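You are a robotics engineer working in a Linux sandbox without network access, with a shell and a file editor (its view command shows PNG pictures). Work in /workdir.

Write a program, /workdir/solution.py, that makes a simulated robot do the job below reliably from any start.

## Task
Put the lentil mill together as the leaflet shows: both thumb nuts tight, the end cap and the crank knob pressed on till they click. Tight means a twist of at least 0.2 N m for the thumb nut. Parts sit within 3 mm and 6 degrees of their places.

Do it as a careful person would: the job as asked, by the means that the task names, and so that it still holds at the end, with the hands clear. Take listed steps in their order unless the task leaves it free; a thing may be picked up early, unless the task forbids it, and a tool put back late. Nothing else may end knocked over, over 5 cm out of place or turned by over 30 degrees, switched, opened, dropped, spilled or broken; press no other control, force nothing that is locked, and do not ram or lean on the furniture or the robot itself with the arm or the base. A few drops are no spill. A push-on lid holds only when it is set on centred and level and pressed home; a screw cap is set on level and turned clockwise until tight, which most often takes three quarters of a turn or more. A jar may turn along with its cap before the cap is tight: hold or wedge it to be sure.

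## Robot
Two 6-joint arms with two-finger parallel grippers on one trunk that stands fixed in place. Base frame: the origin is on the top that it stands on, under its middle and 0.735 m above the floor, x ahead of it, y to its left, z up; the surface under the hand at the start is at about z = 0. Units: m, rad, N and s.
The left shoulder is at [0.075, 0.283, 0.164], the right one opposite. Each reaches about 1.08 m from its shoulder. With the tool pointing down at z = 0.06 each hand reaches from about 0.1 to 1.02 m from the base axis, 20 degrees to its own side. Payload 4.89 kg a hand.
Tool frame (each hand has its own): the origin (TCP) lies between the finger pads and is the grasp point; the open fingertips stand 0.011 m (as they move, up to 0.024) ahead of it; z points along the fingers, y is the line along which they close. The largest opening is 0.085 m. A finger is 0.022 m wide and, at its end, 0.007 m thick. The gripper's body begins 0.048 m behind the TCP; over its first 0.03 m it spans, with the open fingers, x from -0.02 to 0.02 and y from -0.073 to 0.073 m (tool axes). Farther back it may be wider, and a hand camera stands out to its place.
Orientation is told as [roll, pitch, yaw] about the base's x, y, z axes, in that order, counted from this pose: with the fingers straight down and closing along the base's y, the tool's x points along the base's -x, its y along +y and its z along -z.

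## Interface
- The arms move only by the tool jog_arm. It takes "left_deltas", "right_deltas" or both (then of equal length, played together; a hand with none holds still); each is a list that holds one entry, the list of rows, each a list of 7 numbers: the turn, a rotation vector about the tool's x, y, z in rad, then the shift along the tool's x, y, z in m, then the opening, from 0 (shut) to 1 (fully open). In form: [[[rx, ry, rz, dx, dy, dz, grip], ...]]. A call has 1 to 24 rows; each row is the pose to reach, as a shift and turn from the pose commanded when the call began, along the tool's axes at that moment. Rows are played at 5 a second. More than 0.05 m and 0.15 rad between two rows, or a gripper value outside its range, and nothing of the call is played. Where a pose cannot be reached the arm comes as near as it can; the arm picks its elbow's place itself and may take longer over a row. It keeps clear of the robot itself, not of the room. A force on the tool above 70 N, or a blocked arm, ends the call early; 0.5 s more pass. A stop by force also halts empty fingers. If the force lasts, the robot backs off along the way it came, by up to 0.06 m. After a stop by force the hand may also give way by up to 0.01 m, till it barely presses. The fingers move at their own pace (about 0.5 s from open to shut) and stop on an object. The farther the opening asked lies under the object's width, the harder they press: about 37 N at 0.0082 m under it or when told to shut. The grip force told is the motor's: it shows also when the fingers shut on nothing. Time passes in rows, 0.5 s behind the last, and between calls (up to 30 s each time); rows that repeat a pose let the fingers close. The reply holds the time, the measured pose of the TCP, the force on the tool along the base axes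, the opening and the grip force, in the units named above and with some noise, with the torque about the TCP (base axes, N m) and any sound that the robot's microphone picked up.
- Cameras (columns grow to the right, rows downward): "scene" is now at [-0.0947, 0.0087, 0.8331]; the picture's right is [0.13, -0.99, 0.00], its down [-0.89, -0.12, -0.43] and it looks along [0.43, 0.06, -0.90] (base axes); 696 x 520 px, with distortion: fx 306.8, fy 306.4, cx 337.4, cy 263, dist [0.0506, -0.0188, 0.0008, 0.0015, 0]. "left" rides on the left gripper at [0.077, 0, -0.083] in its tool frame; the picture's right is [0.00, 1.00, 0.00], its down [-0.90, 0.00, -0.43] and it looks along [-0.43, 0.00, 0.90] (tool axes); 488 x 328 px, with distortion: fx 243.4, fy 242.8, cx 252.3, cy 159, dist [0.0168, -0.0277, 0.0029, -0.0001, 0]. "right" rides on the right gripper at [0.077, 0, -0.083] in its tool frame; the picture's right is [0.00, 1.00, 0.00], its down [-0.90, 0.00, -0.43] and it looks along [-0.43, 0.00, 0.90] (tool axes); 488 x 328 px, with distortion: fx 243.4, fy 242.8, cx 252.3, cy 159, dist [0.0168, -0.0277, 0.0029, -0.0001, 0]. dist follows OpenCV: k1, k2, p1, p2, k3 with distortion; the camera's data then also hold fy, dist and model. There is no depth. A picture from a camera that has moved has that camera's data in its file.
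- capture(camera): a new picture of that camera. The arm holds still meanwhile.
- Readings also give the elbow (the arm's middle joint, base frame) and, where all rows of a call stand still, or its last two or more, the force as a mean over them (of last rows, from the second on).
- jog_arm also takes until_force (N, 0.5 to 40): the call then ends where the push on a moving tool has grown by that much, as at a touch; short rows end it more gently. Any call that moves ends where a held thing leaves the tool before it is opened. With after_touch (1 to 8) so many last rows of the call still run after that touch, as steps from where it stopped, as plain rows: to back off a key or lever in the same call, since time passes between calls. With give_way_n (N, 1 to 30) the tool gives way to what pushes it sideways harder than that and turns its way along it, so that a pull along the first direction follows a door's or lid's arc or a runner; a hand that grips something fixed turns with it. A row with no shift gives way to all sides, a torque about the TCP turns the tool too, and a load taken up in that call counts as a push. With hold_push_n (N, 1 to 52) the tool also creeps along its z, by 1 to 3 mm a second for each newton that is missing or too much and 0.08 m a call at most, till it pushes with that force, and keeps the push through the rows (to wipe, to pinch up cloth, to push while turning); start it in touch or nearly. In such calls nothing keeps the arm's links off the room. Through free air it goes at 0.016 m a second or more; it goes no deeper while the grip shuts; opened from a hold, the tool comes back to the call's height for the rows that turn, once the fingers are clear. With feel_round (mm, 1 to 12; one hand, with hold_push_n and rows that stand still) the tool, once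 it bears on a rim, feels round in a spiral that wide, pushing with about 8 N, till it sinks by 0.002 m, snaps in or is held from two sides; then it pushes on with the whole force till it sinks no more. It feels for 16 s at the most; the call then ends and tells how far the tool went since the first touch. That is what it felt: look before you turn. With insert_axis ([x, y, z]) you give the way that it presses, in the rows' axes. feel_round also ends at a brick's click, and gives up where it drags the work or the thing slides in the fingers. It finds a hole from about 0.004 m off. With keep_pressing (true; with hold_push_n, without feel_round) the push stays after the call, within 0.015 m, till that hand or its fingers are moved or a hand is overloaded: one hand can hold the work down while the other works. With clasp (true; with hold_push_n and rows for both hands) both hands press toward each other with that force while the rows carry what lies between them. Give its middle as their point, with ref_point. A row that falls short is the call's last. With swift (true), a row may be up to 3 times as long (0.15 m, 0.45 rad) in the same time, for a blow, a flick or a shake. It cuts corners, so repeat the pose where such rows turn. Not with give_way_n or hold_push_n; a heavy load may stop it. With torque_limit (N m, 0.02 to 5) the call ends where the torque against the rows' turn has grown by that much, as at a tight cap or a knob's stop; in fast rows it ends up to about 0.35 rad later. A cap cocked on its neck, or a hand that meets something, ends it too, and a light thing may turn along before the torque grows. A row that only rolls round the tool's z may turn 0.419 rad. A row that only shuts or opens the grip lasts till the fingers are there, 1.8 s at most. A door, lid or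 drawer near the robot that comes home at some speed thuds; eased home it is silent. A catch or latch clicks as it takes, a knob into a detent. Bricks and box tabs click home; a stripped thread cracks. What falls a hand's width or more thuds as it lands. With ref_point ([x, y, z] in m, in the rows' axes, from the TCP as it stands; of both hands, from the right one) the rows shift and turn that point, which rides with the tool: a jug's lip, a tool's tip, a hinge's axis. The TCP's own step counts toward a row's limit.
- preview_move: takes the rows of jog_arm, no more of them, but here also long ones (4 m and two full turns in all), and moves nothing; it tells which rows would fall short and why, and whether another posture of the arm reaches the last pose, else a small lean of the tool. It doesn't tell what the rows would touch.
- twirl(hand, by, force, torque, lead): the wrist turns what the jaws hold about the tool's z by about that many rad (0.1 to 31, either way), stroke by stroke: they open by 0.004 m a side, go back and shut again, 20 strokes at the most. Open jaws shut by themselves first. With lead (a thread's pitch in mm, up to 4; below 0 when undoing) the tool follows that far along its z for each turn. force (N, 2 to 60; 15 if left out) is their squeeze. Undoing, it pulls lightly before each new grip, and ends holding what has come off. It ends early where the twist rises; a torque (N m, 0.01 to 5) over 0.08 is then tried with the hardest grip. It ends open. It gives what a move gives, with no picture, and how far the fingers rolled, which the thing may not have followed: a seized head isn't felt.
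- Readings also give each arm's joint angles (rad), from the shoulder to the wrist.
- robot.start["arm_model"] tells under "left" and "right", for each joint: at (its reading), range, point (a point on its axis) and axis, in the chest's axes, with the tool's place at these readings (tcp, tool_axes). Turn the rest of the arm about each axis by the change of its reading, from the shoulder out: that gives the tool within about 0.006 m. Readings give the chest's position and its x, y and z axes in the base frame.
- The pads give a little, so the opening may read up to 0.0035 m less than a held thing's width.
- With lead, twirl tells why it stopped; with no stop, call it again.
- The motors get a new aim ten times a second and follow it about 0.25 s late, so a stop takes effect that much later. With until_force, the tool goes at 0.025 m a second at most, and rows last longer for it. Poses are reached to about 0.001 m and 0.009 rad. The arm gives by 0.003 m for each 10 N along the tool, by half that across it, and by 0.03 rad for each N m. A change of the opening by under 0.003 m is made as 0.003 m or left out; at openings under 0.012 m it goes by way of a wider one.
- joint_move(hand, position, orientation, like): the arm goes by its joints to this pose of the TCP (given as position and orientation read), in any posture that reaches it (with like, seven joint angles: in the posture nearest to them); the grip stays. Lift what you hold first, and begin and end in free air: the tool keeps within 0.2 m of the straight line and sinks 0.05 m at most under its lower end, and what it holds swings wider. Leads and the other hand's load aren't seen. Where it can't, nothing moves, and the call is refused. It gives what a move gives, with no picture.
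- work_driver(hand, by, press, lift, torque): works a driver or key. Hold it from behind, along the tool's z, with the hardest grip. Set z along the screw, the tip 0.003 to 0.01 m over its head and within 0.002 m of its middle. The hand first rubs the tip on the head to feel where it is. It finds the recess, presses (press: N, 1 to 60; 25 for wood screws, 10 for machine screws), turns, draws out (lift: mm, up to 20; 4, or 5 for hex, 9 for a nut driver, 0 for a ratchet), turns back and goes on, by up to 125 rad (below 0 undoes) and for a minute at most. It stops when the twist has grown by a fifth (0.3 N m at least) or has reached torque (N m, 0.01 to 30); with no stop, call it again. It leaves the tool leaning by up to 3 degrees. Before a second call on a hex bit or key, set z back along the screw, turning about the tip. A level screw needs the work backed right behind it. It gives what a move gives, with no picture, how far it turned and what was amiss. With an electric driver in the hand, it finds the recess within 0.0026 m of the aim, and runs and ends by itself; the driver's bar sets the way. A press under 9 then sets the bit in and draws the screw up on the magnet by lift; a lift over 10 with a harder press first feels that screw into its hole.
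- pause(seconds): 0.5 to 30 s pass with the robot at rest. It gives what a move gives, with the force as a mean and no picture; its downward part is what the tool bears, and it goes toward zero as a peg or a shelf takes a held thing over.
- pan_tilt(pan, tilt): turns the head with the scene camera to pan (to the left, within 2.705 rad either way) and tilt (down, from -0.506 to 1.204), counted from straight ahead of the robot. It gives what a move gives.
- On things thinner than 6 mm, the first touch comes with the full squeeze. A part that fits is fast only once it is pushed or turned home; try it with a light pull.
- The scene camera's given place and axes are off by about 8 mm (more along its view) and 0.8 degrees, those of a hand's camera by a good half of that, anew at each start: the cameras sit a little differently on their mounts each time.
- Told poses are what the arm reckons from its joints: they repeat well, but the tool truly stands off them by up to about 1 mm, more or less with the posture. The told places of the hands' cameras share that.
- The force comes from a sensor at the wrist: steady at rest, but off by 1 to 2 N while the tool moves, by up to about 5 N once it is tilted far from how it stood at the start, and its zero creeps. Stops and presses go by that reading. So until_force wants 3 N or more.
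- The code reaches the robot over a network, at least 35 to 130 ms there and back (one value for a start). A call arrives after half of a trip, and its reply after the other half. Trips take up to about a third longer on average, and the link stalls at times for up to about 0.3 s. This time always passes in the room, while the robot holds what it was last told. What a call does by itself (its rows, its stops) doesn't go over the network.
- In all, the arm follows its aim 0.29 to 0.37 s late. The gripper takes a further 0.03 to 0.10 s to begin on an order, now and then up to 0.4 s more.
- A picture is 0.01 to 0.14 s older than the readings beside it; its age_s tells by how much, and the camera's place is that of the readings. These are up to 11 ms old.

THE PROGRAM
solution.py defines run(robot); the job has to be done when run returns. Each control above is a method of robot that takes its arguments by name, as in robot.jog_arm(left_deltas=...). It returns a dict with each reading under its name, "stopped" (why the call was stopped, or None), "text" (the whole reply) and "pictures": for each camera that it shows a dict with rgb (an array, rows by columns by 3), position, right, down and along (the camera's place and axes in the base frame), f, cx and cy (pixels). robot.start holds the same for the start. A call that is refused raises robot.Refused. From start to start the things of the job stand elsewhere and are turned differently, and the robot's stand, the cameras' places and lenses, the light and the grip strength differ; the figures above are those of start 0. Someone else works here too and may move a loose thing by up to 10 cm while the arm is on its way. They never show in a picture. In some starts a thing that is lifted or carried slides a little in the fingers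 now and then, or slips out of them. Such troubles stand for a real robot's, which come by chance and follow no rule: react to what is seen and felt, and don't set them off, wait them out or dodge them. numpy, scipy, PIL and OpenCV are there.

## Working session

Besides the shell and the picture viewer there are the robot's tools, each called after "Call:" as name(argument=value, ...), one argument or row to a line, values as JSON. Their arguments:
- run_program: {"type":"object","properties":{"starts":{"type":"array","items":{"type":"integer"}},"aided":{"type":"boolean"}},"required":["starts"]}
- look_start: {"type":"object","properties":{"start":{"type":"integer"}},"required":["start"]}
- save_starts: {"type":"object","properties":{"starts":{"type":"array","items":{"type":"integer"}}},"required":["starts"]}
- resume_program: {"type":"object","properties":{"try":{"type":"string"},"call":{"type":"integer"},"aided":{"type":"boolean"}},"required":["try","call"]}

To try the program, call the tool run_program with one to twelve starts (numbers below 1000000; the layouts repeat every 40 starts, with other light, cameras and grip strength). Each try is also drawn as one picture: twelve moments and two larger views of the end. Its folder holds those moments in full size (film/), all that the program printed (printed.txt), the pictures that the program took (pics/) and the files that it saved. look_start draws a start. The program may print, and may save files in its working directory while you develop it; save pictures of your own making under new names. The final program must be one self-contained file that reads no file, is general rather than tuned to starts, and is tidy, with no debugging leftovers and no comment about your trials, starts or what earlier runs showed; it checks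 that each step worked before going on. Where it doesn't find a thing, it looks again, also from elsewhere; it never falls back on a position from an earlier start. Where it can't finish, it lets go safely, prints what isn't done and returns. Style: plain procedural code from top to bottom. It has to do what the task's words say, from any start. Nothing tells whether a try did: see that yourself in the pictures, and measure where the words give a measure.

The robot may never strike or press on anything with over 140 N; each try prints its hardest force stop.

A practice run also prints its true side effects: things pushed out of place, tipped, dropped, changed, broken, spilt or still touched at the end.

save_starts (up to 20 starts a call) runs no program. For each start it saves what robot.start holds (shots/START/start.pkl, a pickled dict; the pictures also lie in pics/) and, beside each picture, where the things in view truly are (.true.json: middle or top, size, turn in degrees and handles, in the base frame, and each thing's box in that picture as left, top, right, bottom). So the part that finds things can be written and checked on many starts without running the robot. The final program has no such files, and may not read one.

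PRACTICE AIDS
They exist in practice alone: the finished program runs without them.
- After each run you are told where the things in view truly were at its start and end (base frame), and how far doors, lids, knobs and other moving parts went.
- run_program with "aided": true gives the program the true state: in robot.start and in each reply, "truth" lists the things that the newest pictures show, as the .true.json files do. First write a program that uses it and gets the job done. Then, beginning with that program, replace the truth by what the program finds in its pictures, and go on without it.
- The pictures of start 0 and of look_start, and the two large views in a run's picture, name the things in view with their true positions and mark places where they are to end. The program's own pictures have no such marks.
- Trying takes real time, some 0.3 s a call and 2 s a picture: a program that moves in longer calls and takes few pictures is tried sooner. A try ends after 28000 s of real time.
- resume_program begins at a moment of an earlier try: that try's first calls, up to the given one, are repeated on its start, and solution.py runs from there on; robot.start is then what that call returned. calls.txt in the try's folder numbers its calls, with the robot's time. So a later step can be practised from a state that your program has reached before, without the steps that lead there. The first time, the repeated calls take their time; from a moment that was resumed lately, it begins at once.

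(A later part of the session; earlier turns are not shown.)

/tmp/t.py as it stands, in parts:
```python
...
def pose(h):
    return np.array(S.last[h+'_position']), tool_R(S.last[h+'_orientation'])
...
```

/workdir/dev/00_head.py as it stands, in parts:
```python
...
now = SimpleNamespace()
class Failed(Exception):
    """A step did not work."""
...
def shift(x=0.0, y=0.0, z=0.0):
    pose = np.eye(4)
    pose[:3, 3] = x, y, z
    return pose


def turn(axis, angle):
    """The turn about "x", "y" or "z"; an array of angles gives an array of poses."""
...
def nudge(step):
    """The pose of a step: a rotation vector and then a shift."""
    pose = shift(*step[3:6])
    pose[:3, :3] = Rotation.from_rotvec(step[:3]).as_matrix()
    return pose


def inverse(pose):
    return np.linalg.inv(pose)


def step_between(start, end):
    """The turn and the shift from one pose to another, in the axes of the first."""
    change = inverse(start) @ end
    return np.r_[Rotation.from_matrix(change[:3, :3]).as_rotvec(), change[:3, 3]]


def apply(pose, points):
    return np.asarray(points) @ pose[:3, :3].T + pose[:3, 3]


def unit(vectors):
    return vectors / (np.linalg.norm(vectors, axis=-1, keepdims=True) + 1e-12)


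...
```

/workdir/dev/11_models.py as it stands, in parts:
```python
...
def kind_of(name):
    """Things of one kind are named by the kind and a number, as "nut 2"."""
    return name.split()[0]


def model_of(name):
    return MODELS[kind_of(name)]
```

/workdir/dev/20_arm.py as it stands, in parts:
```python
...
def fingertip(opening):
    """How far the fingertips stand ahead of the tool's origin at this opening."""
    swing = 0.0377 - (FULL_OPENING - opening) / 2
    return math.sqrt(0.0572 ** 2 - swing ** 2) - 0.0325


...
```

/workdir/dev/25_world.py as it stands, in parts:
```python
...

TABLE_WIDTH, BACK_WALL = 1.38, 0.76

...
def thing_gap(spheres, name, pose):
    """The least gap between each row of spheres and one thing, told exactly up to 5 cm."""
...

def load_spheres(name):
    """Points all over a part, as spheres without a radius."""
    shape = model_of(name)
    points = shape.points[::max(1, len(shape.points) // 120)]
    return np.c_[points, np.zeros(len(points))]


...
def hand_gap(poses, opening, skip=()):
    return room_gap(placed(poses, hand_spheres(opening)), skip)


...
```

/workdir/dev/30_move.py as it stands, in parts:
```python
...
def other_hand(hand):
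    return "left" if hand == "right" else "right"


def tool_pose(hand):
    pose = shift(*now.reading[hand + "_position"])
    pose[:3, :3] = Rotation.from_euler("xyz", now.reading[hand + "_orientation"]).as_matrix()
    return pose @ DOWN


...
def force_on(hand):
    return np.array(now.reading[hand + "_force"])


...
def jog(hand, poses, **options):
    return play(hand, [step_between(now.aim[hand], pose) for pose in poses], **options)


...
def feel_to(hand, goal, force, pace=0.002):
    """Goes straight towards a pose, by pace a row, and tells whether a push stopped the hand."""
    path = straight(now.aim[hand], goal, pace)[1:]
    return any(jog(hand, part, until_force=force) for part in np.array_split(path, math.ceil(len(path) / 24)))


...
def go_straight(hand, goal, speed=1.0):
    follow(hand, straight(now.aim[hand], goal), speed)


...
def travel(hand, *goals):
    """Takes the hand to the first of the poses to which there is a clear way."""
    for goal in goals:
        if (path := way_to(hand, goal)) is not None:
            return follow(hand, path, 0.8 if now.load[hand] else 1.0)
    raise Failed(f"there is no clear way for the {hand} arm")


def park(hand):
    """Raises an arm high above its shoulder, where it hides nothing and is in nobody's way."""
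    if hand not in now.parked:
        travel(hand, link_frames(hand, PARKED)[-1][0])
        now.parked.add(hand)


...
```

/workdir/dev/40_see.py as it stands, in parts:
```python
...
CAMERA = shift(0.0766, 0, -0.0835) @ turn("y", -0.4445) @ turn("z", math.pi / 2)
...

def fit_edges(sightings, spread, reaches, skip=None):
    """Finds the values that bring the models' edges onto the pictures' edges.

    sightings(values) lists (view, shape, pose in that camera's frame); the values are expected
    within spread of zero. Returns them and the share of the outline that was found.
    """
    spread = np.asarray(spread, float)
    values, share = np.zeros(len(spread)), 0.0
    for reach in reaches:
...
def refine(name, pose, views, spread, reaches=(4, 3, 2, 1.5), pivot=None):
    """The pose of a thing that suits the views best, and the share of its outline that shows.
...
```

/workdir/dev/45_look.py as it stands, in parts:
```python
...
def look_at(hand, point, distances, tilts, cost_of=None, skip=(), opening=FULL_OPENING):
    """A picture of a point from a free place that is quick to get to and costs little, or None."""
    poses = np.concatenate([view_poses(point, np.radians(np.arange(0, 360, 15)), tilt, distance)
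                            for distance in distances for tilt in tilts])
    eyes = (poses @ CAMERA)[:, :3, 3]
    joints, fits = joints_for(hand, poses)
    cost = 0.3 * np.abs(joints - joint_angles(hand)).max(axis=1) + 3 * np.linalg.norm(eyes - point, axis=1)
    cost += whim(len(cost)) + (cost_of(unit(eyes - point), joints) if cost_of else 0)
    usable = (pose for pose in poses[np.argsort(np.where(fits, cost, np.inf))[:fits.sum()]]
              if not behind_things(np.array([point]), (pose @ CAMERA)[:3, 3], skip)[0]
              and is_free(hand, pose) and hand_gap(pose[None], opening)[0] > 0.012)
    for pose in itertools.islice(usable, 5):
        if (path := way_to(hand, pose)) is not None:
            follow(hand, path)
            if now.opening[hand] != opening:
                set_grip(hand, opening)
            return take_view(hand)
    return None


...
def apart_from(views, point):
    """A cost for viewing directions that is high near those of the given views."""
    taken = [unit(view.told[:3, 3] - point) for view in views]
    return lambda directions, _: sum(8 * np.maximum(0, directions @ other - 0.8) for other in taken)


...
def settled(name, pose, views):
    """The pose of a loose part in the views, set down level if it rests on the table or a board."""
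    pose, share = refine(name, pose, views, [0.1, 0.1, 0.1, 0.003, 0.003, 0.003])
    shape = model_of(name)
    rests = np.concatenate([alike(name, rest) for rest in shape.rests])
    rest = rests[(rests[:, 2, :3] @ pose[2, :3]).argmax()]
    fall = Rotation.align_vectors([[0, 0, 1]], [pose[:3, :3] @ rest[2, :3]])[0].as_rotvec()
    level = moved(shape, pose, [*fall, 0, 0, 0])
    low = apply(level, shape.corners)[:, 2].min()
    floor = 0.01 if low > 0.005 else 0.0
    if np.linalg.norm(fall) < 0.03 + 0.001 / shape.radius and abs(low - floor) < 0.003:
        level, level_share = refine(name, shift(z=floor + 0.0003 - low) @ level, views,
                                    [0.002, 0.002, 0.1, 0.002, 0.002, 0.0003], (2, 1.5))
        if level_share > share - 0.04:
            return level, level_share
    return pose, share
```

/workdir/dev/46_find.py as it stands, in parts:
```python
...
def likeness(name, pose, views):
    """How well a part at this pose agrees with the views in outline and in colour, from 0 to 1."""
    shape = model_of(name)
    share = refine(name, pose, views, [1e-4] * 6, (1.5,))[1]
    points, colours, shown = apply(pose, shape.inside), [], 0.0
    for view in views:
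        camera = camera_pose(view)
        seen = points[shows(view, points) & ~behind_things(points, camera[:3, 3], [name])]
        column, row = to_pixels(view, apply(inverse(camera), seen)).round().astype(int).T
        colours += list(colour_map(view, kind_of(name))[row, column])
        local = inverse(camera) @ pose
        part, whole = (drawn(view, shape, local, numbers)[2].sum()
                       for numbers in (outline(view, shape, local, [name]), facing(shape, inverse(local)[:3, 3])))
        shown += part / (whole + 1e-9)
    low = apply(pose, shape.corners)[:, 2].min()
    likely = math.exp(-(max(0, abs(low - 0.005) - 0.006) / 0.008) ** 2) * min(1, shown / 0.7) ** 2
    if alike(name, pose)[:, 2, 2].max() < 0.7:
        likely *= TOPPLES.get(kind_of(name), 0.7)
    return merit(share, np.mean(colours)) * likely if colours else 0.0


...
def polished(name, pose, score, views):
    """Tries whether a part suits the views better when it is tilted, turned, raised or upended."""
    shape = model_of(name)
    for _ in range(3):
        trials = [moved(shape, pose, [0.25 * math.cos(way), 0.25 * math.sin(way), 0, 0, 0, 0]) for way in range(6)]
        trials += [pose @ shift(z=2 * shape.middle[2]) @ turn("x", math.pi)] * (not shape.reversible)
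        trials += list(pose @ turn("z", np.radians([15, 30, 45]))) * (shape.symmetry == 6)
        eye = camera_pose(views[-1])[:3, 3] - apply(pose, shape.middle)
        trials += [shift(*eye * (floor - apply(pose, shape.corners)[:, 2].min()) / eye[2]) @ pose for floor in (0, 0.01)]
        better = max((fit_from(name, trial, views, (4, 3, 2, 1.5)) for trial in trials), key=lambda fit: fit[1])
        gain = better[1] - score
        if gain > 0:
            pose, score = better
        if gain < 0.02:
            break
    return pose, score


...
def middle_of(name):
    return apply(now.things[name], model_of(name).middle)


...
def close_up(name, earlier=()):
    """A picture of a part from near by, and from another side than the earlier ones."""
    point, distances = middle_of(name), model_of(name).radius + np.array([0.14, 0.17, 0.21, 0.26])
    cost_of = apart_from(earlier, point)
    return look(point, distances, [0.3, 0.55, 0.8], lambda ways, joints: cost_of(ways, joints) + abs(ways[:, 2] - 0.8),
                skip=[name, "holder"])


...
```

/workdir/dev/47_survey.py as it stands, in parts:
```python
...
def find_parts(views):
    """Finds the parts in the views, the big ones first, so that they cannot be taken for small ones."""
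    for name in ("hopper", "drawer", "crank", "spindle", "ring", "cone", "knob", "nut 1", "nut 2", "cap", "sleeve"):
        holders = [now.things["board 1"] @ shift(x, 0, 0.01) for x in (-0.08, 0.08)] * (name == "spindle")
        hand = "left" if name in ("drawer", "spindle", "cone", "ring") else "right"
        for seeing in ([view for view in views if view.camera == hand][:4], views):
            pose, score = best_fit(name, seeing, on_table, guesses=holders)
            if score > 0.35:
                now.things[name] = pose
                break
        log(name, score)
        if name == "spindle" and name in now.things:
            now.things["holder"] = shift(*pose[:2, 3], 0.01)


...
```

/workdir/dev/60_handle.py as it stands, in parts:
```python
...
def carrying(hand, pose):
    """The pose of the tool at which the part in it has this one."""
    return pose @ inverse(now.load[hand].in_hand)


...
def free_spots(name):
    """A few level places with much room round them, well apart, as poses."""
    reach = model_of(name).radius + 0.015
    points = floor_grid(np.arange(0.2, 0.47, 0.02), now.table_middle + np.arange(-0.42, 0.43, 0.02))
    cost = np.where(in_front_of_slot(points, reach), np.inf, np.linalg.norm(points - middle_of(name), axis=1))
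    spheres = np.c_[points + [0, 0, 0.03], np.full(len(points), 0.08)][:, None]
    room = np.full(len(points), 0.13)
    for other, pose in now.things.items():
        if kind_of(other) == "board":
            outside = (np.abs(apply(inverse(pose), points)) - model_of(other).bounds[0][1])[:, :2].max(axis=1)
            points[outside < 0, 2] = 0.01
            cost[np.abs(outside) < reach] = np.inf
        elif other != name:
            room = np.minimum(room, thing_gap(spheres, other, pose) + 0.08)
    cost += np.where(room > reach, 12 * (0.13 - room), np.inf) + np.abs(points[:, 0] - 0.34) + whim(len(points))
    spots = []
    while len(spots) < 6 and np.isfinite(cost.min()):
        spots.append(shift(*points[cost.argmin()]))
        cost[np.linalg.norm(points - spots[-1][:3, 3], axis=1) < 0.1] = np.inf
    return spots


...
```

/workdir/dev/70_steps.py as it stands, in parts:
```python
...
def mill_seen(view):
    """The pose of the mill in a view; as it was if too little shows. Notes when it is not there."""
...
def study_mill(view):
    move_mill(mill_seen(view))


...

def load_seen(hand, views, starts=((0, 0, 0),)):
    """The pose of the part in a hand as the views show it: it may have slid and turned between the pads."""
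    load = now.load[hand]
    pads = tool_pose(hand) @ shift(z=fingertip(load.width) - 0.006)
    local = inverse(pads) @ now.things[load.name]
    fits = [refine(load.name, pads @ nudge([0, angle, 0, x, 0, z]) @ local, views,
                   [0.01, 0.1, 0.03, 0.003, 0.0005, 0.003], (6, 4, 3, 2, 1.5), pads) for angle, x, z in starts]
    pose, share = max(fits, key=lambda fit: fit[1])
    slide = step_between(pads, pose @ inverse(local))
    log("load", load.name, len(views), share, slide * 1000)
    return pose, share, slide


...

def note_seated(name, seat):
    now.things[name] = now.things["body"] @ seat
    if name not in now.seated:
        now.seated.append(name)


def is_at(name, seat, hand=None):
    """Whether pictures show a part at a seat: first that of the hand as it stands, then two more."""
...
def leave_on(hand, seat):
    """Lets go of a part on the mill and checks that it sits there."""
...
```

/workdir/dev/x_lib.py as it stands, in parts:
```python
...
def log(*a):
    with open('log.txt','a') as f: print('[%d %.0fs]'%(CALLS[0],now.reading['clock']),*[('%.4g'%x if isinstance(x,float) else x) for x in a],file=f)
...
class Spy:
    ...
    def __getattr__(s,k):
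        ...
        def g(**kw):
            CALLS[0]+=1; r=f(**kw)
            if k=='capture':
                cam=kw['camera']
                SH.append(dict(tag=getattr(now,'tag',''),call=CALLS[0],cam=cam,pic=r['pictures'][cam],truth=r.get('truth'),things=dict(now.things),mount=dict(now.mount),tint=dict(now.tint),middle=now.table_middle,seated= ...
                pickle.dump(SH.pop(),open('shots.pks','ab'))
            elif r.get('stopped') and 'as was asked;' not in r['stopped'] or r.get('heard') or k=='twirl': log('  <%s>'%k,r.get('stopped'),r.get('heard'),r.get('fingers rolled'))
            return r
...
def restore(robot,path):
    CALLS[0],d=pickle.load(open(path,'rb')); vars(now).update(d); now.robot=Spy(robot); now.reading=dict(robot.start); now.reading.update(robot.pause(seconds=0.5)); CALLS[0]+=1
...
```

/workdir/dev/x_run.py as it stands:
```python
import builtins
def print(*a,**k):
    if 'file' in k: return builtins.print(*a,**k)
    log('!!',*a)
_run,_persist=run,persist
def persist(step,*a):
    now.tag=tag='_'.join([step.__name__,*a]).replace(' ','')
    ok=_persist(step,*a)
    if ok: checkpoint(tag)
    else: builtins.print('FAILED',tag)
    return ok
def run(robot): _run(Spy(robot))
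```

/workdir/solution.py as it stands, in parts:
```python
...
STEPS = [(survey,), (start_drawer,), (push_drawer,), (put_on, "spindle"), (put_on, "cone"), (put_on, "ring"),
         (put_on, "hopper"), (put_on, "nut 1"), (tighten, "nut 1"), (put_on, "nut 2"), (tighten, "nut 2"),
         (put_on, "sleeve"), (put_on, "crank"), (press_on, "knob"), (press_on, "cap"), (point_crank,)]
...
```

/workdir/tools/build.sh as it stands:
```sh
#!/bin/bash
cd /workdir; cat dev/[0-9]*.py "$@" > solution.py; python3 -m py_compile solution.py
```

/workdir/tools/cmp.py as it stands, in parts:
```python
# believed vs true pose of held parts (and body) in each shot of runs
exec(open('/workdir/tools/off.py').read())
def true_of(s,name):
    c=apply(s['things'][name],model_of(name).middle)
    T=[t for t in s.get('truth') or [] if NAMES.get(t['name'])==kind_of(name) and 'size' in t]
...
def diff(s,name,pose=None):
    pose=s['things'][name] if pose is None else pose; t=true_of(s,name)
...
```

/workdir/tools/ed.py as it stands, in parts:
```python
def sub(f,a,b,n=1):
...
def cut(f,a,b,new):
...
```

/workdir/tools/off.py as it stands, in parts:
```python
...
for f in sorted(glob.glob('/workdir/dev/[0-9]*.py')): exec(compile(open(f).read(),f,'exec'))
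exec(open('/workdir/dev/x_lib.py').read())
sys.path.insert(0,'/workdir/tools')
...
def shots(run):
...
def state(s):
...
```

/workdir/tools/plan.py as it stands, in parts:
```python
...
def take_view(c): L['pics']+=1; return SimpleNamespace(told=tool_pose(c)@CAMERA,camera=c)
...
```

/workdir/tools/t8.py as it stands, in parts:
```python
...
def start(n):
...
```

View /workdir/pics/a.png

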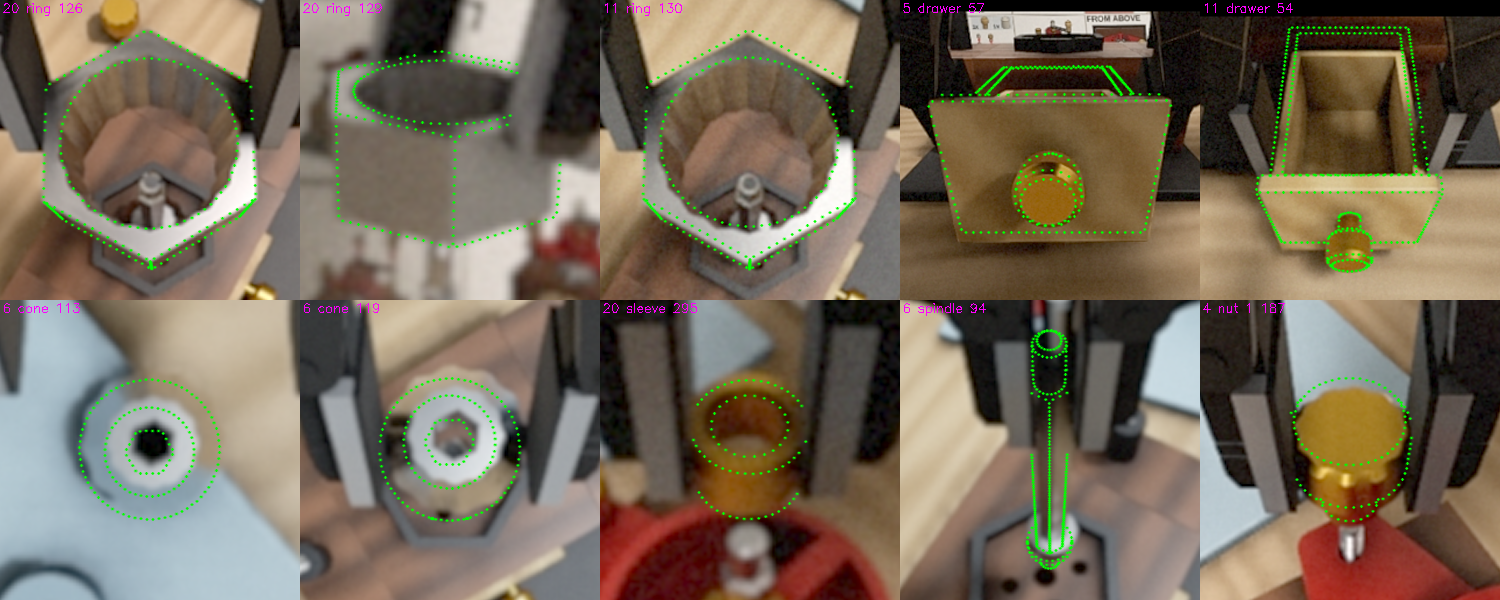

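```bash
cd /workdir && cat tools/ed.py && cat > /tmp/e.py <<'E'
exec(open('/workdir/tools/ed.py').read())
sub('25_world.py','''def load_spheres(name):''','''def things_at(points, depth):
    """The names of the things in which one of the points lies deeper than depth."""
    spheres = np.c_[points, np.zeros(len(points))][None]
    return [name for name, pose in now.things.items() if thing_gap(spheres, name, pose)[0] < -depth]


def off_edge(board, points):
    """How far points lie outside the edge of a board, seen from above."""
    return (np.abs(apply(inverse(now.things[board]), points)) - model_of(board).bounds[0][1])[:, :2].max(axis=1)


def boards():
    return [name for name in now.things if kind_of(name) == "board"]


def hovering(name, pose):
    """How far a part at this pose is above the table or a board; near a board's edge either will do."""
    corners = apply(pose, model_of(name).corners)
    outside = np.min([off_edge(board, corners) for board in boards()], axis=0)
    least, most = ((corners[:, 2] - BOARD_TOP * (outside < margin)).min() for margin in (0.004, -0.004))
    return min(max(0.0, least), most)


def load_spheres(name):''')
sub('25_world.py','TABLE_WIDTH, BACK_WALL = 1.38, 0.76','TABLE_WIDTH, BACK_WALL, BOARD_TOP = 1.38, 0.76, 0.01')
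sub('45_look.py','''    eyes = (poses @ CAMERA)[:, :3, 3]
''','''    eyes, skip = (poses @ CAMERA)[:, :3, 3], [*skip, *things_at([point], -0.002)]
''')
cut('45_look.py','    low = apply(level, shape.corners)[:, 2].min()','    return pose, share\n','''    if np.linalg.norm(fall) < 0.0035 / shape.radius:
        low = apply(level, shape.corners)[:, 2].min()
        floors = [shift(z=floor + 0.0003 - low) @ level for floor in sorted((0, BOARD_TOP), key=lambda z: abs(z - low))]
        level = min(floors, key=lambda trial: round(abs(hovering(name, trial)), 3))
        level, level_share = refine(name, level, views, [0.002, 0.002, 0.1, 0.002, 0.002, 0.0003], (4, 3, 2, 1.5))
        if level_share > share - (0.12 if abs(rest[2, 2]) > 0.999 else 0.04):
            return level, level_share
''')
sub('46_find.py','''    low = apply(pose, shape.corners)[:, 2].min()
    likely = math.exp(-(max(0, abs(low - 0.005) - 0.006) / 0.008) ** 2) * min(1, shown / 0.7) ** 2
''','''    likely = math.exp(-(max(0, abs(hovering(name, pose)) - 0.002) / 0.008) ** 2) * min(1, shown / 0.7) ** 2
    if set(things_at(points, 0.003)) - {name, "holder", *boards()}:
        likely *= 0.4
''')
sub('46_find.py','''lambda ways, joints: cost_of(ways, joints) + abs(ways[:, 2] - 0.8),
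                skip=[name, "holder"])''','''lambda ways, joints: cost_of(ways, joints) + abs(ways[:, 2] - 0.8),
                skip=[name])''')
sub('46_find.py','''for floor in (0, 0.01)]''','''for floor in (0, BOARD_TOP)]''')
sub('47_survey.py','shift(x, 0, 0.01)','shift(x, 0, BOARD_TOP)')
sub('47_survey.py','shift(*pose[:2, 3], 0.01)','shift(*pose[:2, 3], BOARD_TOP)')
sub('60_handle.py','''        if kind_of(other) == "board":
            outside = (np.abs(apply(inverse(pose), points)) - model_of(other).bounds[0][1])[:, :2].max(axis=1)
            points[outside < 0, 2] = 0.01
''','''        if other in boards():
            outside = off_edge(other, points)
            points[outside < 0, 2] = BOARD_TOP
''')
sub('40_see.py','''def fit_edges(''','''def fit_edges(''')
E
python /tmp/e.py; sed -n '/^def settled/,$p' dev/45_look.py
```

```text
def sub(f,a,b,n=1):
    f='/workdir/dev/'+f; s=open(f).read(); assert s.count(a)>=1,(f,a); open(f,'w').write(s.replace(a,b) if n==0 else s.replace(a,b,n))
def cut(f,a,b,new):
    f='/workdir/dev/'+f; s=open(f).read(); i=s.index(a); j=s.index(b,i) if b else len(s); open(f,'w').write(s[:i]+new+s[j:])
def settled(name, pose, views):
    """The pose of a loose part in the views, set down level if it rests on the table or a board."""
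    pose, share = refine(name, pose, views, [0.1, 0.1, 0.1, 0.003, 0.003, 0.003])
    shape = model_of(name)
    rests = np.concatenate([alike(name, rest) for rest in shape.rests])
    rest = rests[(rests[:, 2, :3] @ pose[2, :3]).argmax()]
    fall = Rotation.align_vectors([[0, 0, 1]], [pose[:3, :3] @ rest[2, :3]])[0].as_rotvec()
    level = moved(shape, pose, [*fall, 0, 0, 0])
    if np.linalg.norm(fall) < 0.0035 / shape.radius:
        low = apply(level, shape.corners)[:, 2].min()
        floors = [shift(z=floor + 0.0003 - low) @ level for floor in sorted((0, BOARD_TOP), key=lambda z: abs(z - low))]
        level = min(floors, key=lambda trial: round(abs(hovering(name, trial)), 3))
        level, level_share = refine(name, level, views, [0.002, 0.002, 0.1, 0.002, 0.002, 0.0003], (4, 3, 2, 1.5))
        if level_share > share - (0.12 if abs(rest[2, 2]) > 0.999 else 0.04):
            return level, level_share
    return pose, share
```

```bash
cd /workdir && cat > /tmp/e.py <<'E'
exec(open('/workdir/tools/ed.py').read())
cut('70_steps.py','def load_seen(','def note_seated(','''def load_seen(hand, views, tilting):
    """The pose at which the part in a hand shows best, and its share there.

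    It may have slid between the pads, most readily downward, and if tilting is set also turned.
    """
    load, tool = now.load[hand], tool_pose(hand)
    pads = tool @ shift(z=fingertip(load.width) - 0.006) @ turn("y", math.atan2(-tool[2, 0], -tool[2, 2]))
    local = inverse(pads) @ now.things[load.name]
    spread = [0.01, 0.1, 0.02, 0.002, 0.001, 0.003] if tilting else [0.01, 0.01, 0.01, 0.0004, 0.001, 0.003]
    fits = []
    for angle, drop in itertools.product((0, -0.12, 0.12, -0.3, 0.3) if tilting else [0], (0, 0.004, 0.008)):
        pose, share = refine(load.name, pads @ nudge([0, angle, 0, 0, 0, drop]) @ local, views, spread,
                             (6, 4, 3, 2, 1.5), pads)
        slide = step_between(pads, pose @ inverse(local))
        fits.append((pose, share - 0.3 * abs(slide[1]) - 8 * np.linalg.norm(slide[3:])))
    pose, share = max(fits, key=lambda fit: fit[1])
    log("load", load.name, len(views), tilting, share, step_between(pads, pose @ inverse(local)) * 1000)
    return pose, share


def note_hold(hand, pose):
    load = now.load[hand]
    load.in_hand, now.things[load.name] = inverse(tool_pose(hand)) @ pose, pose


def watch(hand):
    """Finds how the part lies in a hand with the help of the other hand's camera."""
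    load, other = now.load[hand], other_hand(hand)
    views, closing = [take_view(hand)], tool_pose(hand)[:3, 1]
    aside = 0.75 if model_of(load.name).radius > 0.03 else 0.3
    own = apart_from(views, middle_of(load.name))
    study_mill(views[0])
    if view := look_at(other, middle_of(load.name), [0.18, 0.22, 0.26, 0.3, 0.36], [0.9, 1.15, 1.4],
                       lambda ways, joints: 3 * np.abs(np.abs(ways @ closing) - aside) + own(ways, joints)):
        view.told = now.things["body"] @ inverse(mill_seen(view)) @ view.told
        views.append(view)
        park(other)
    level, tilted = (load_seen(hand, views, tilting) for tilting in (False, True))
    pose, share = tilted if tilted[1] > level[1] + 0.03 else level
    if share < 0.2:
        raise Failed(f"the {load.name} is not to be seen in the fingers")
    note_hold(hand, pose)


def hover(hand, pose):
    """Carries a part to a pose in the body's frame, and makes sure of the mill and of the hold there."""
    travel(hand, carrying(hand, now.things["body"] @ pose))
    view = take_view(hand)
    study_mill(view)
    level, tilted = (load_seen(hand, [view], tilting) for tilting in (False, True))
    if level[1] < 0.28 or tilted[1] > level[1] + 0.1:
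        watch(hand)
    else:
        note_hold(hand, level[0])


def slide_in(hand, goal, way_out):
    """Moves a part from way_out to a goal, both in the body's frame, and feels about where it sticks."""
    load = now.load[hand]
    axis = unit((way_out - goal)[:3, 3])
    slack = 0.003 if kind_of(load.name) == "nut" else 0.004
    sides = np.linalg.svd(axis[None])[2][1:]
    feints = [shift(*radius * np.array([math.cos(way), math.sin(way)]) @ sides)
              for radius in (0.0008, 0.0018) for way in np.radians([0, 180, 60, 240, 120, 300])]
    if load.name in ("cone", "crank"):
        feints = [*turn("z", np.radians([9, -9, 18, -18, 27, -27])), *feints[:6], *turn("z", np.radians([4, -4, 13, -13]))]

    def tool_at(feint, depth):
        return carrying(hand, now.things["body"] @ shift(*axis * depth) @ goal @ inverse(shift(*goal[:3, 3]) @ HEADING) )

''')
E
echo skip
```

```text
skip
```

```bash
cd /workdir && python - <<'E'
s=open('/tmp/e.py').read()
i=s.index("def slide_in(")
s=s[:i]+'''def slide_in(hand, goal, way_out):
    """Moves a part from way_out to a goal, both in the body's frame, and feels about where it sticks."""
    load, axis = now.load[hand], unit((way_out - goal)[:3, 3])
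    slack = 0.003 if kind_of(load.name) == "nut" else 0.004
    sides = np.linalg.svd(axis[None])[2][1:]
    feints = [shift(*radius * np.array([math.cos(way), math.sin(way)]) @ sides)
              for radius in (0.0009, 0.002) for way in np.radians([0, 180, 60, 240, 120, 300])]
    if load.name in ("cone", "crank"):
        feints = [*turn("z", np.radians([8, -8, 16, -16, 25, -25])), *feints[:6], *turn("z", np.radians([4, -4, 30]))]

    def tool_at(feint, height):
        return carrying(hand, now.things["body"] @ shift(*axis * height) @ feint @ goal)

    def short_by():
        return (inverse(now.things["body"]) @ now.things[load.name] - goal)[:3, 3] @ axis

    def push(feint, height):
        feel_to(hand, tool_at(feint, height), 5, 0.002)
        log("push", load.name, short_by() * 1000, force_on(hand))
        return short_by() < max(slack, height + 0.005)

    if hand_gap(tool_at(np.eye(4), 0)[None], load.width, [load.name])[0] < -0.002:
        raise Failed(f"the {load.name} has slid too far in the fingers")
    go_straight(hand, tool_at(np.eye(4), (way_out - goal)[:3, 3] @ axis), 0.5)
    load.way_out = now.aim[hand]
    if push(np.eye(4), -0.004):
        return
    jog(hand, [tool_at(np.eye(4), short_by() + 0.003)])
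    watch(hand)
    stuck = max(0.0, short_by() - 0.003)
    for feint in [np.eye(4), *feints]:
        go_straight(hand, tool_at(feint, stuck + 0.003), 0.5)
        if push(feint, max(-0.004, stuck - 0.009)) and (stuck < 0.005 or push(shift(*feint[:3, 3]), -0.004)):
            return
        if short_by() < stuck - 0.004:
            stuck = short_by()
        jog(hand, [tool_at(feint, stuck + 0.003)])
    raise Failed(f"the {load.name} does not go in")


\'\'\')
cut('70_steps.py','def is_at(','def leave_on(',\'\'\'def is_at(name, seat, hand=None):
    """Whether pictures show a part at a seat: first that of the hand as it stands, then two more."""
    known, views = now.things.get(name), []
    now.things[name] = now.things["body"] @ seat
    try:
        for number in range(3):
            views.append(take_view(hand) if hand and not number else close_up(name, views))
            study_mill(views[-1])
            pose, share = refine(name, now.things["body"] @ seat, views[-1:], [0.02, 0.02, 0.04, 0.001, 0.001, 0.002])
            miss = step_between(now.things["body"] @ seat, pose)
            log("at", name, share, miss * 1000)
            if share > 0.33 and np.linalg.norm(miss[3:]) < 0.003 and np.linalg.norm(miss[:2]) < 0.1:
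                return True
            if share < 0.15 and not hand:
                break
        return False
    finally:
        if known is not None:
            now.things[name] = known


\'\'\')
sub('70_steps.py','left_out > 0.002','left_out > 0.0045')
sub('70_steps.py','shift(y=-max(0.0, left_out)) @','shift(y=-left_out * (left_out > 0.0045)) @')
sub('70_steps.py',\'\'\'    pose, share = refine("body", body, [view], [0.002, 0.002, 0.006, 0.002, 0.002, 0.001], (5, 3, 2, 1.5))
\'\'\',\'\'\'    fits = [refine("body", body, [view], [0.002, 0.002, 0.01, 0.003, 0.003, 0.001], reaches)
            for reaches in ((5, 3, 2, 1.5), (16, 6, 4, 3, 2, 1.5))]
    pose, share = fits[fits[1][1] > fits[0][1] + 0.03]
\'\'\'.replace('fits[fits[1][1] > fits[0][1] + 0.03]','fits[1] if fits[1][1] > fits[0][1] + 0.03 else fits[0]'))
'''
open('/tmp/e.py','w').write(s)
E
python /tmp/e.py && cat > /tmp/a.py <<'E'
exec(open('/workdir/tools/cmp.py').read().split("if __name__")[0])
log=lambda *a: print('   ',*[('%.2f'%x if isinstance(x,float) else x.round(1) if isinstance(x,np.ndarray) else x) for x in a])
for run in ['027_start4','027_start5','027_start11','027_start6','027_start20']:
    seen=set(); S=shots(run)
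    for i,s in enumerate(S):
        l=s['load'].get(s['cam'])
        if l and l['name'] not in seen and (run[9:],l['name']) in [('4','nut 1'),('4','drawer'),('5','drawer'),('11','drawer'),('11','ring'),('6','ring'),('6','cone'),('6','nut 1'),('20','sleeve'),('20','ring'),('20','nut 2')]:
            seen.add(l['name']); v=state(s); h=s['cam']; d=diff(s,l['name'])
            print(run[9:],s['call'],l['name'],'true',d[1],d[0].round(1))
            for t in (False,True): load_seen(h,[v],t)
E
time python /tmp/a.py
```

```text
4 56 drawer true 0 [ 1.5 -0.3 -1.8]
    load drawer 1 False 0.73 [2.6 0.1 1.7 1.5 0.8 0.9]
    load drawer 1 True 0.73 [2.7 0.2 1.8 1.5 0.8 0.9]
4 187 nut 1 true 0 [ 0.8 -0.4 -2.7]
    load nut 1 1 False 0.54 [ 1.5 -0.1 -0.   0.1 -0.4  2.6]
    load nut 1 1 True 0.55 [ 2.3  5.1 -0.5  0.4 -0.4  2.2]
5 57 drawer true 7 [-2.7  1.4 -3.7]
    load drawer 1 False 0.27 [ 2.4 23.9  4.4  1.3 -0.3 -0.3]
    load drawer 1 True 0.56 [  2.6 120.5  -3.1   3.4  -0.1   3.5]
11 54 drawer true 7 [ 0.1  0.3 -7.6]
    load drawer 1 False 0.47 [-1.8 78.   0.1 -0.8  0.2  4.4]
    load drawer 1 True 0.60 [ -1.  107.6  -2.2  -0.4   0.3   4.8]
11 130 ring true 2 [-0.1  0.1 -2.4]
    load ring 1 False 0.61 [ -2.9 -11.7  -0.    1.1   0.4   0.5]
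    load ring 1 True 0.67 [  -0.8 -101.9    3.     0.7    0.4    1.8]
6 119 cone true 3 [ 0.9  0.3 -1.9]
    load cone 1 False 0.48 [ 0.3 -1.9  0.5 -0.9 -1.4 -3.1]
    load cone 1 True 0.57 [ -1.3 -47.1   1.7  -1.6  -1.3  -2. ]
6 189 ring true 4 [-0.   0.9 -4.1]
    load ring 1 False 0.55 [-1.3 -8.1 -0.3  0.5 -1.7  0.5]
    load ring 1 True 0.70 [  5.6 -70.9   0.5   0.4  -1.7   1.1]
6 265 nut 1 true 1 [-2.   0.9 -0.7]
    load nut 1 1 False 0.42 [-2.   0.5  0.   0.1 -1.3 -0.6]
    load nut 1 1 True 0.49 [-2.  11.9  0.5  1.4 -1.4 -2. ]
20 126 ring true 0 [-0.4 -0.1 -1.6]
    load ring 1 False 0.63 [-3.1 -1.5  0.4  0.3 -0.  -0.8]
    load ring 1 True 0.65 [ -4.  -88.8   1.9  -0.1   0.1   0.3]
20 236 nut 2 true 0 [-1.  -1.1  0.2]
    load nut 2 1 False 0.45 [ 1.7  0.2  0.   0.1  0.7 -0.3]
    load nut 2 1 True 0.50 [ 3.4  4.4 -0.4  1.4  0.7 -1.9]
20 295 sleeve true 0 [-0.3 -0.6 -0.1]
    load sleeve 1 False 0.40 [ 0.3 -0.2 -0.  -0.   0.7 -1.1]
    load sleeve 1 True 0.43 [  0.2 -29.2   0.1   0.6   0.7  -2.2]
real	0m5.579s
user	0m5.543s
sys	0m0.200s
```

```bash
cd /workdir && cat > dev/x_res.py <<'E'
def run(robot):
    """continues from the checkpoint whose clock matches robot.start"""
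    import glob
    best=None
    for line in open('/workdir/resume.txt').read().split():
        run_,tag=line.split(':')
        clock=[float(l.split()[1][:-2]) for l in open(f'/workdir/runs/{run_}/log.txt') if 'checkpoint '+tag+' ' in l][0]
        if abs(clock-robot.start['clock'])<1.5: best=run_,tag
    restore(robot,'/workdir/runs/%s/cp_%s.pkl'%best)
    tags=['_'.join([s[0].__name__,*s[1:]]).replace(' ','') for s in STEPS]
    for step in STEPS[tags.index(best[1])+1:]:
        if not persist(*step): break
    persist(clear_hands)
E
python - <<'E'
exec(open('/workdir/tools/ed.py').read())
sub('x_lib.py',"""            elif r.get('stopped') and""","""            elif 'short' in r.get('text',''): log('  <short>',r['text'][:400])
            elif r.get('stopped') and""")
E
echo "027_start20:tighten_nut2 027_start6:tighten_nut2" > resume.txt; tools/build.sh dev/x_lib.py dev/x_run.py dev/x_res.py; python -c "import ast;ast.parse(open('solution.py').read())"
```

```text
(no output)
```

Call:
resume_program(
  try="027_start20",
  call=280,
  aided=true,
)

```text
start 20: the program ran to its end; ended at 978 s after 118 calls; force stops 0; side effects: none; picture: runs/028_start20/film.png
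truly, at the start (base frame, m): mill body middle [0.323, 0.014, 0.056], turned -86.0 degrees; flour drawer middle [0.345, 0.394, 0.031], turned 89.0 degrees; mill spindle middle [0.34, 0.22, 0.071], turned -90.0 degrees; grinding cone middle [0.21, 0.287, 0.022], turned -14.0 degrees; grinding ring middle [0.235, 0.382, 0.023], turned -93.0 degrees; mill hopper middle [0.442, -0.332, 0.032], turned -103.0 degrees; spacer sleeve middle [0.275, -0.281, 0.016], turned 179.0 degrees; mill crank middle [0.336, -0.288, 0.021], turned -97.0 degrees; thumb nut middle [0.218, -0.151, 0.023], turned 3.0 degrees; thumb nut middle [0.443, -0.096, 0.013], turned 100.0 degrees; spindle end cap middle [0.282, -0.49, 0.01], turned 149.0 degrees; wooden crank knob middle [0.321, -0.152, 0.024], turned 17.0 degrees; lentil mill leaflet middle [0.617, 0.006, 0.133], turned -89.0 degrees; mill parts board middle [0.34, 0.3, 0.013], turned -90.0 degrees; mill parts board middle [0.331, -0.291, 0.005], turned -97.0 degrees
truly, at the end (base frame, m): mill body middle [0.322, 0.014, 0.056], turned -86.0 degrees; flour drawer middle [0.323, 0.014, 0.029], turned -86.0 degrees; mill spindle middle [0.342, 0.016, 0.113], turned -145.0 degrees; grinding ring middle [0.342, 0.015, 0.081], turned -147.0 degrees; mill hopper middle [0.342, 0.016, 0.116], turned -86.0 degrees; spacer sleeve middle [0.342, 0.015, 0.144], turned -130.0 degrees; mill crank middle [0.346, -0.022, 0.158], turned -85.0 degrees; thumb nut middle [0.347, -0.055, 0.112], turned 11.0 degrees; thumb nut middle [0.338, 0.086, 0.112], turned 39.0 degrees; spindle end cap middle [0.342, 0.015, 0.173], turned -108.0 degrees; wooden crank knob middle [0.349, -0.061, 0.172], turned 50.0 degrees
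```

```bash
cd /workdir; cut -c1-130 runs/028_start20/log.txt
```

```text
[284 728s] inspect sleeve 0.6626 0.6626 [-10.71 -40.4   -7.53   2.14  -1.25   1.44]
[286 732s] inspect sleeve 0.688 0.6578 0.7286 [ -14.03    1.58 -290.95   -1.34    0.14   -2.07]
[289 741s] pregrasp sleeve right 0.6324 [-0.02  0.01  1.78  0.14  0.04  0.06] tool [ 0.  0. -1.] 0.018 1.461
[292 746s] grip 0.0171 27.7
[295 752s] mill 0.6692 [ 0.39 -0.51 -3.22  0.4  -0.02 -0.39]
[295 752s] load sleeve 1 False 0.3812 [ 0.18 -0.51  0.01 -0.01  0.92 -0.77]
[295 752s] load sleeve 1 True 0.407 [  0.52 -34.18   0.15   0.36   0.92  -1.52]
[298 762s] push sleeve -0.4029 [0.2 0.  1.3]
[302 766s] mill 0.6867 [ 0.29 -0.46 -0.41  0.11 -0.1  -0.05]
[302 766s] at sleeve 0.5439 [ 2.07  0.18 -0.52  0.36  0.13  0.09]
[302 766s] checkpoint put_on_sleeve cpu 8
[305 772s] inspect crank 0.5687 0.5687 [-54.49  -9.6    4.9   -0.84  -1.56   0.6 ]
[307 777s] inspect crank 0.5246 0.5407 0.5097 [ 31.19 -11.35  -7.15   0.43   1.53  -1.94]
[311 794s] pregrasp crank right 0.6214 [-0.09 -0.05  0.85  0.01 -0.13  0.08] tool [-0. -0. -1.] 0.02 1.546
[314 799s] grip 0.0201 27.8
[317 805s] mill 0.7784 [-0.63 -0.08  1.57 -0.16  0.01  0.16]
[317 805s] load crank 1 False 0.4067 [ 6.57 -5.5  -3.04  0.35  0.59 -0.99]
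[317 805s] load crank 1 True 0.4072 [ 4.07 -9.52 -5.55  0.48  0.67 -1.11]
[320 814s] push crank 0.5991 [ 0.  -0.7  1.2]
[324 818s] mill 0.7701 [-0.43  0.   -0.96  0.33  0.13 -0.11]
[324 818s] at crank 0.5776 [ 4.1   6.42  0.02 -0.2  -0.22  0.92]
[324 818s] checkpoint put_on_crank cpu 18
[327 822s] inspect knob 0.5888 0.5888 [   4.47    3.9  -188.92   -2.01    5.37    0.11]
[329 827s] inspect knob 0.5514 0.5668 0.539 [   4.76    4.11 -176.      1.31   -0.29   -0.48]
[332 835s] pregrasp knob right 0.5177 [-0.81 -0.32  0.   -0.06 -0.05 -0.06] tool [ 0.19  0.18 -0.97] 0.027 1.563
[335 841s] grip 0.027 27.7
[339 850s] load knob 1 False 0.5784 [-1.06  3.6   0.13  0.07  0.57 -0.5 ]
[339 850s] load knob 1 True 0.5789 [-1.15  5.97  0.44  0.14  0.56 -0.4 ]
[340 850s] crank 0.513 [ 4.36 12.87  1.41 -0.54  0.06 -0.21]
[342 857s] push knob -3.674 [-1.2 -3.   4.6]
[343 858s] press knob [-0.2 -0.4  0.8] [-14.07   8.41   3.87  -0.11   0.43  -3.43] 
[344 860s] press knob [ 0.3 -0.1  1.5] [-27.41  19.03   3.14  -0.16   0.63  -4.74] 
[345 862s] press knob [ 0.5 -0.5  3.5] [-42.49  31.8    6.52   0.47   0.32  -6.38] 
[346 863s] press knob [ 0.4 -3.2  4.3] [-54.54  49.37   5.63  -0.32   0.65  -7.72] 
[347 865s] press knob [ 0.4 -2.5  5.4] [-69.52  59.68   9.01  -0.02   0.52  -9.5 ] 
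[348 866s] press knob [ 1.1 -2.2  6.2] [-85.84  72.73   6.61  -0.02   0.16 -11.23] 
[349 868s] press knob [-0.2 -3.7  7.5] [-95.64  89.15   4.54  -0.72   0.59 -12.19] 
[350 870s] press knob [ 1.2 -3.6 11. ] [-109.78   97.63    0.03   -0.77    0.35  -13.72] 
[351 870s]   <jog_arm> None snap None
[351 872s] press knob [ 0.7 -5.  12.3] [-125.26  107.94    9.32   -0.21   -0.13  -15.97] snap
[355 877s] mill 0.6513 [ 0.6   0.04  5.33 -1.76  0.25 -0.12]
[355 877s] at knob 0.4043 [-6.65 -2.44  0.18  0.14  1.23  1.34]
[355 877s] checkpoint press_on_knob cpu 26
[359 887s] inspect cap 0.6683 0.6683 [ -4.43 -19.66   0.18   1.21  -1.19   0.96]
[361 892s] inspect cap 0.5947 0.6355 0.564 [-3.92  0.03 -2.75 -0.76  1.09 -1.76]
[365 904s] pregrasp cap right 0.4761 [-0.01  0.01 -1.26  0.05 -0.11  0.07] tool [-0.15  0.21 -0.97] 0.016 1.354
[368 910s] grip 0.016 27.6
[372 920s] mill 0.7798 [-0.45 -0.02 -4.25  1.56 -0.39  0.26]
[372 920s] load cap 1 False 0.4757 [ 0.39  2.59  0.06  0.08  0.49 -1.14]
[372 920s] load cap 1 True 0.5251 [ 0.37 15.14  0.25  0.6   0.6  -2.48]
[374 926s] push cap 8.51 [-1.  -0.9  0.5]
[376 926s] mill 0.7848 [-0.46 -0.14 -0.79 -0.36  0.24  0.03]
[380 942s] mill 0.4911 [-0.3   0.2  -3.95  1.11  0.04 -0.39]
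[382 950s] load cap 2 False 0.5231 [-0.19  0.85  0.17 -0.42  0.28 -0.38]
[382 950s] load cap 2 True 0.5436 [-0.41 20.99  0.27 -0.59  0.27 -0.31]
[384 955s] push cap 1.393 [-0.5 -0.6  1.8]
[385 956s] push cap 1.328 [-0.2 -1.5  2. ]
[386 957s] press cap [-0.3  0.2  1.6] [-4.42  3.57 -0.19  0.01 -0.38  3.34] 
[387 958s] press cap [-0.7 -0.1  4.1] [-4.42  3.57 -0.19 -0.02 -0.47  3.24] 
[388 958s]   <jog_arm> None snap None
[388 960s] press cap [-2.  -0.2  7.3] [-3.92  2.7   0.81  0.06 -0.58  1.94] snap
[392 964s] mill 0.7802 [-0.17 -0.29 -0.06  0.48 -0.05  0.22]
[392 964s] at cap 0.4391 [ 1.82 -2.34 -0.04  0.3  -0.17  0.2 ]
[392 964s] checkpoint press_on_cap cpu 40
[397 972s] mill 0.6478 [-0.03  0.26 -0.55 -0.25  0.61 -0.21]
[397 972s] crank 0.3629 [ 3.95  3.43 12.32 -0.11 -0.54  0.11]
[397 972s] checkpoint point_crank cpu 40
[398 978s] checkpoint clear_hands cpu 40
```

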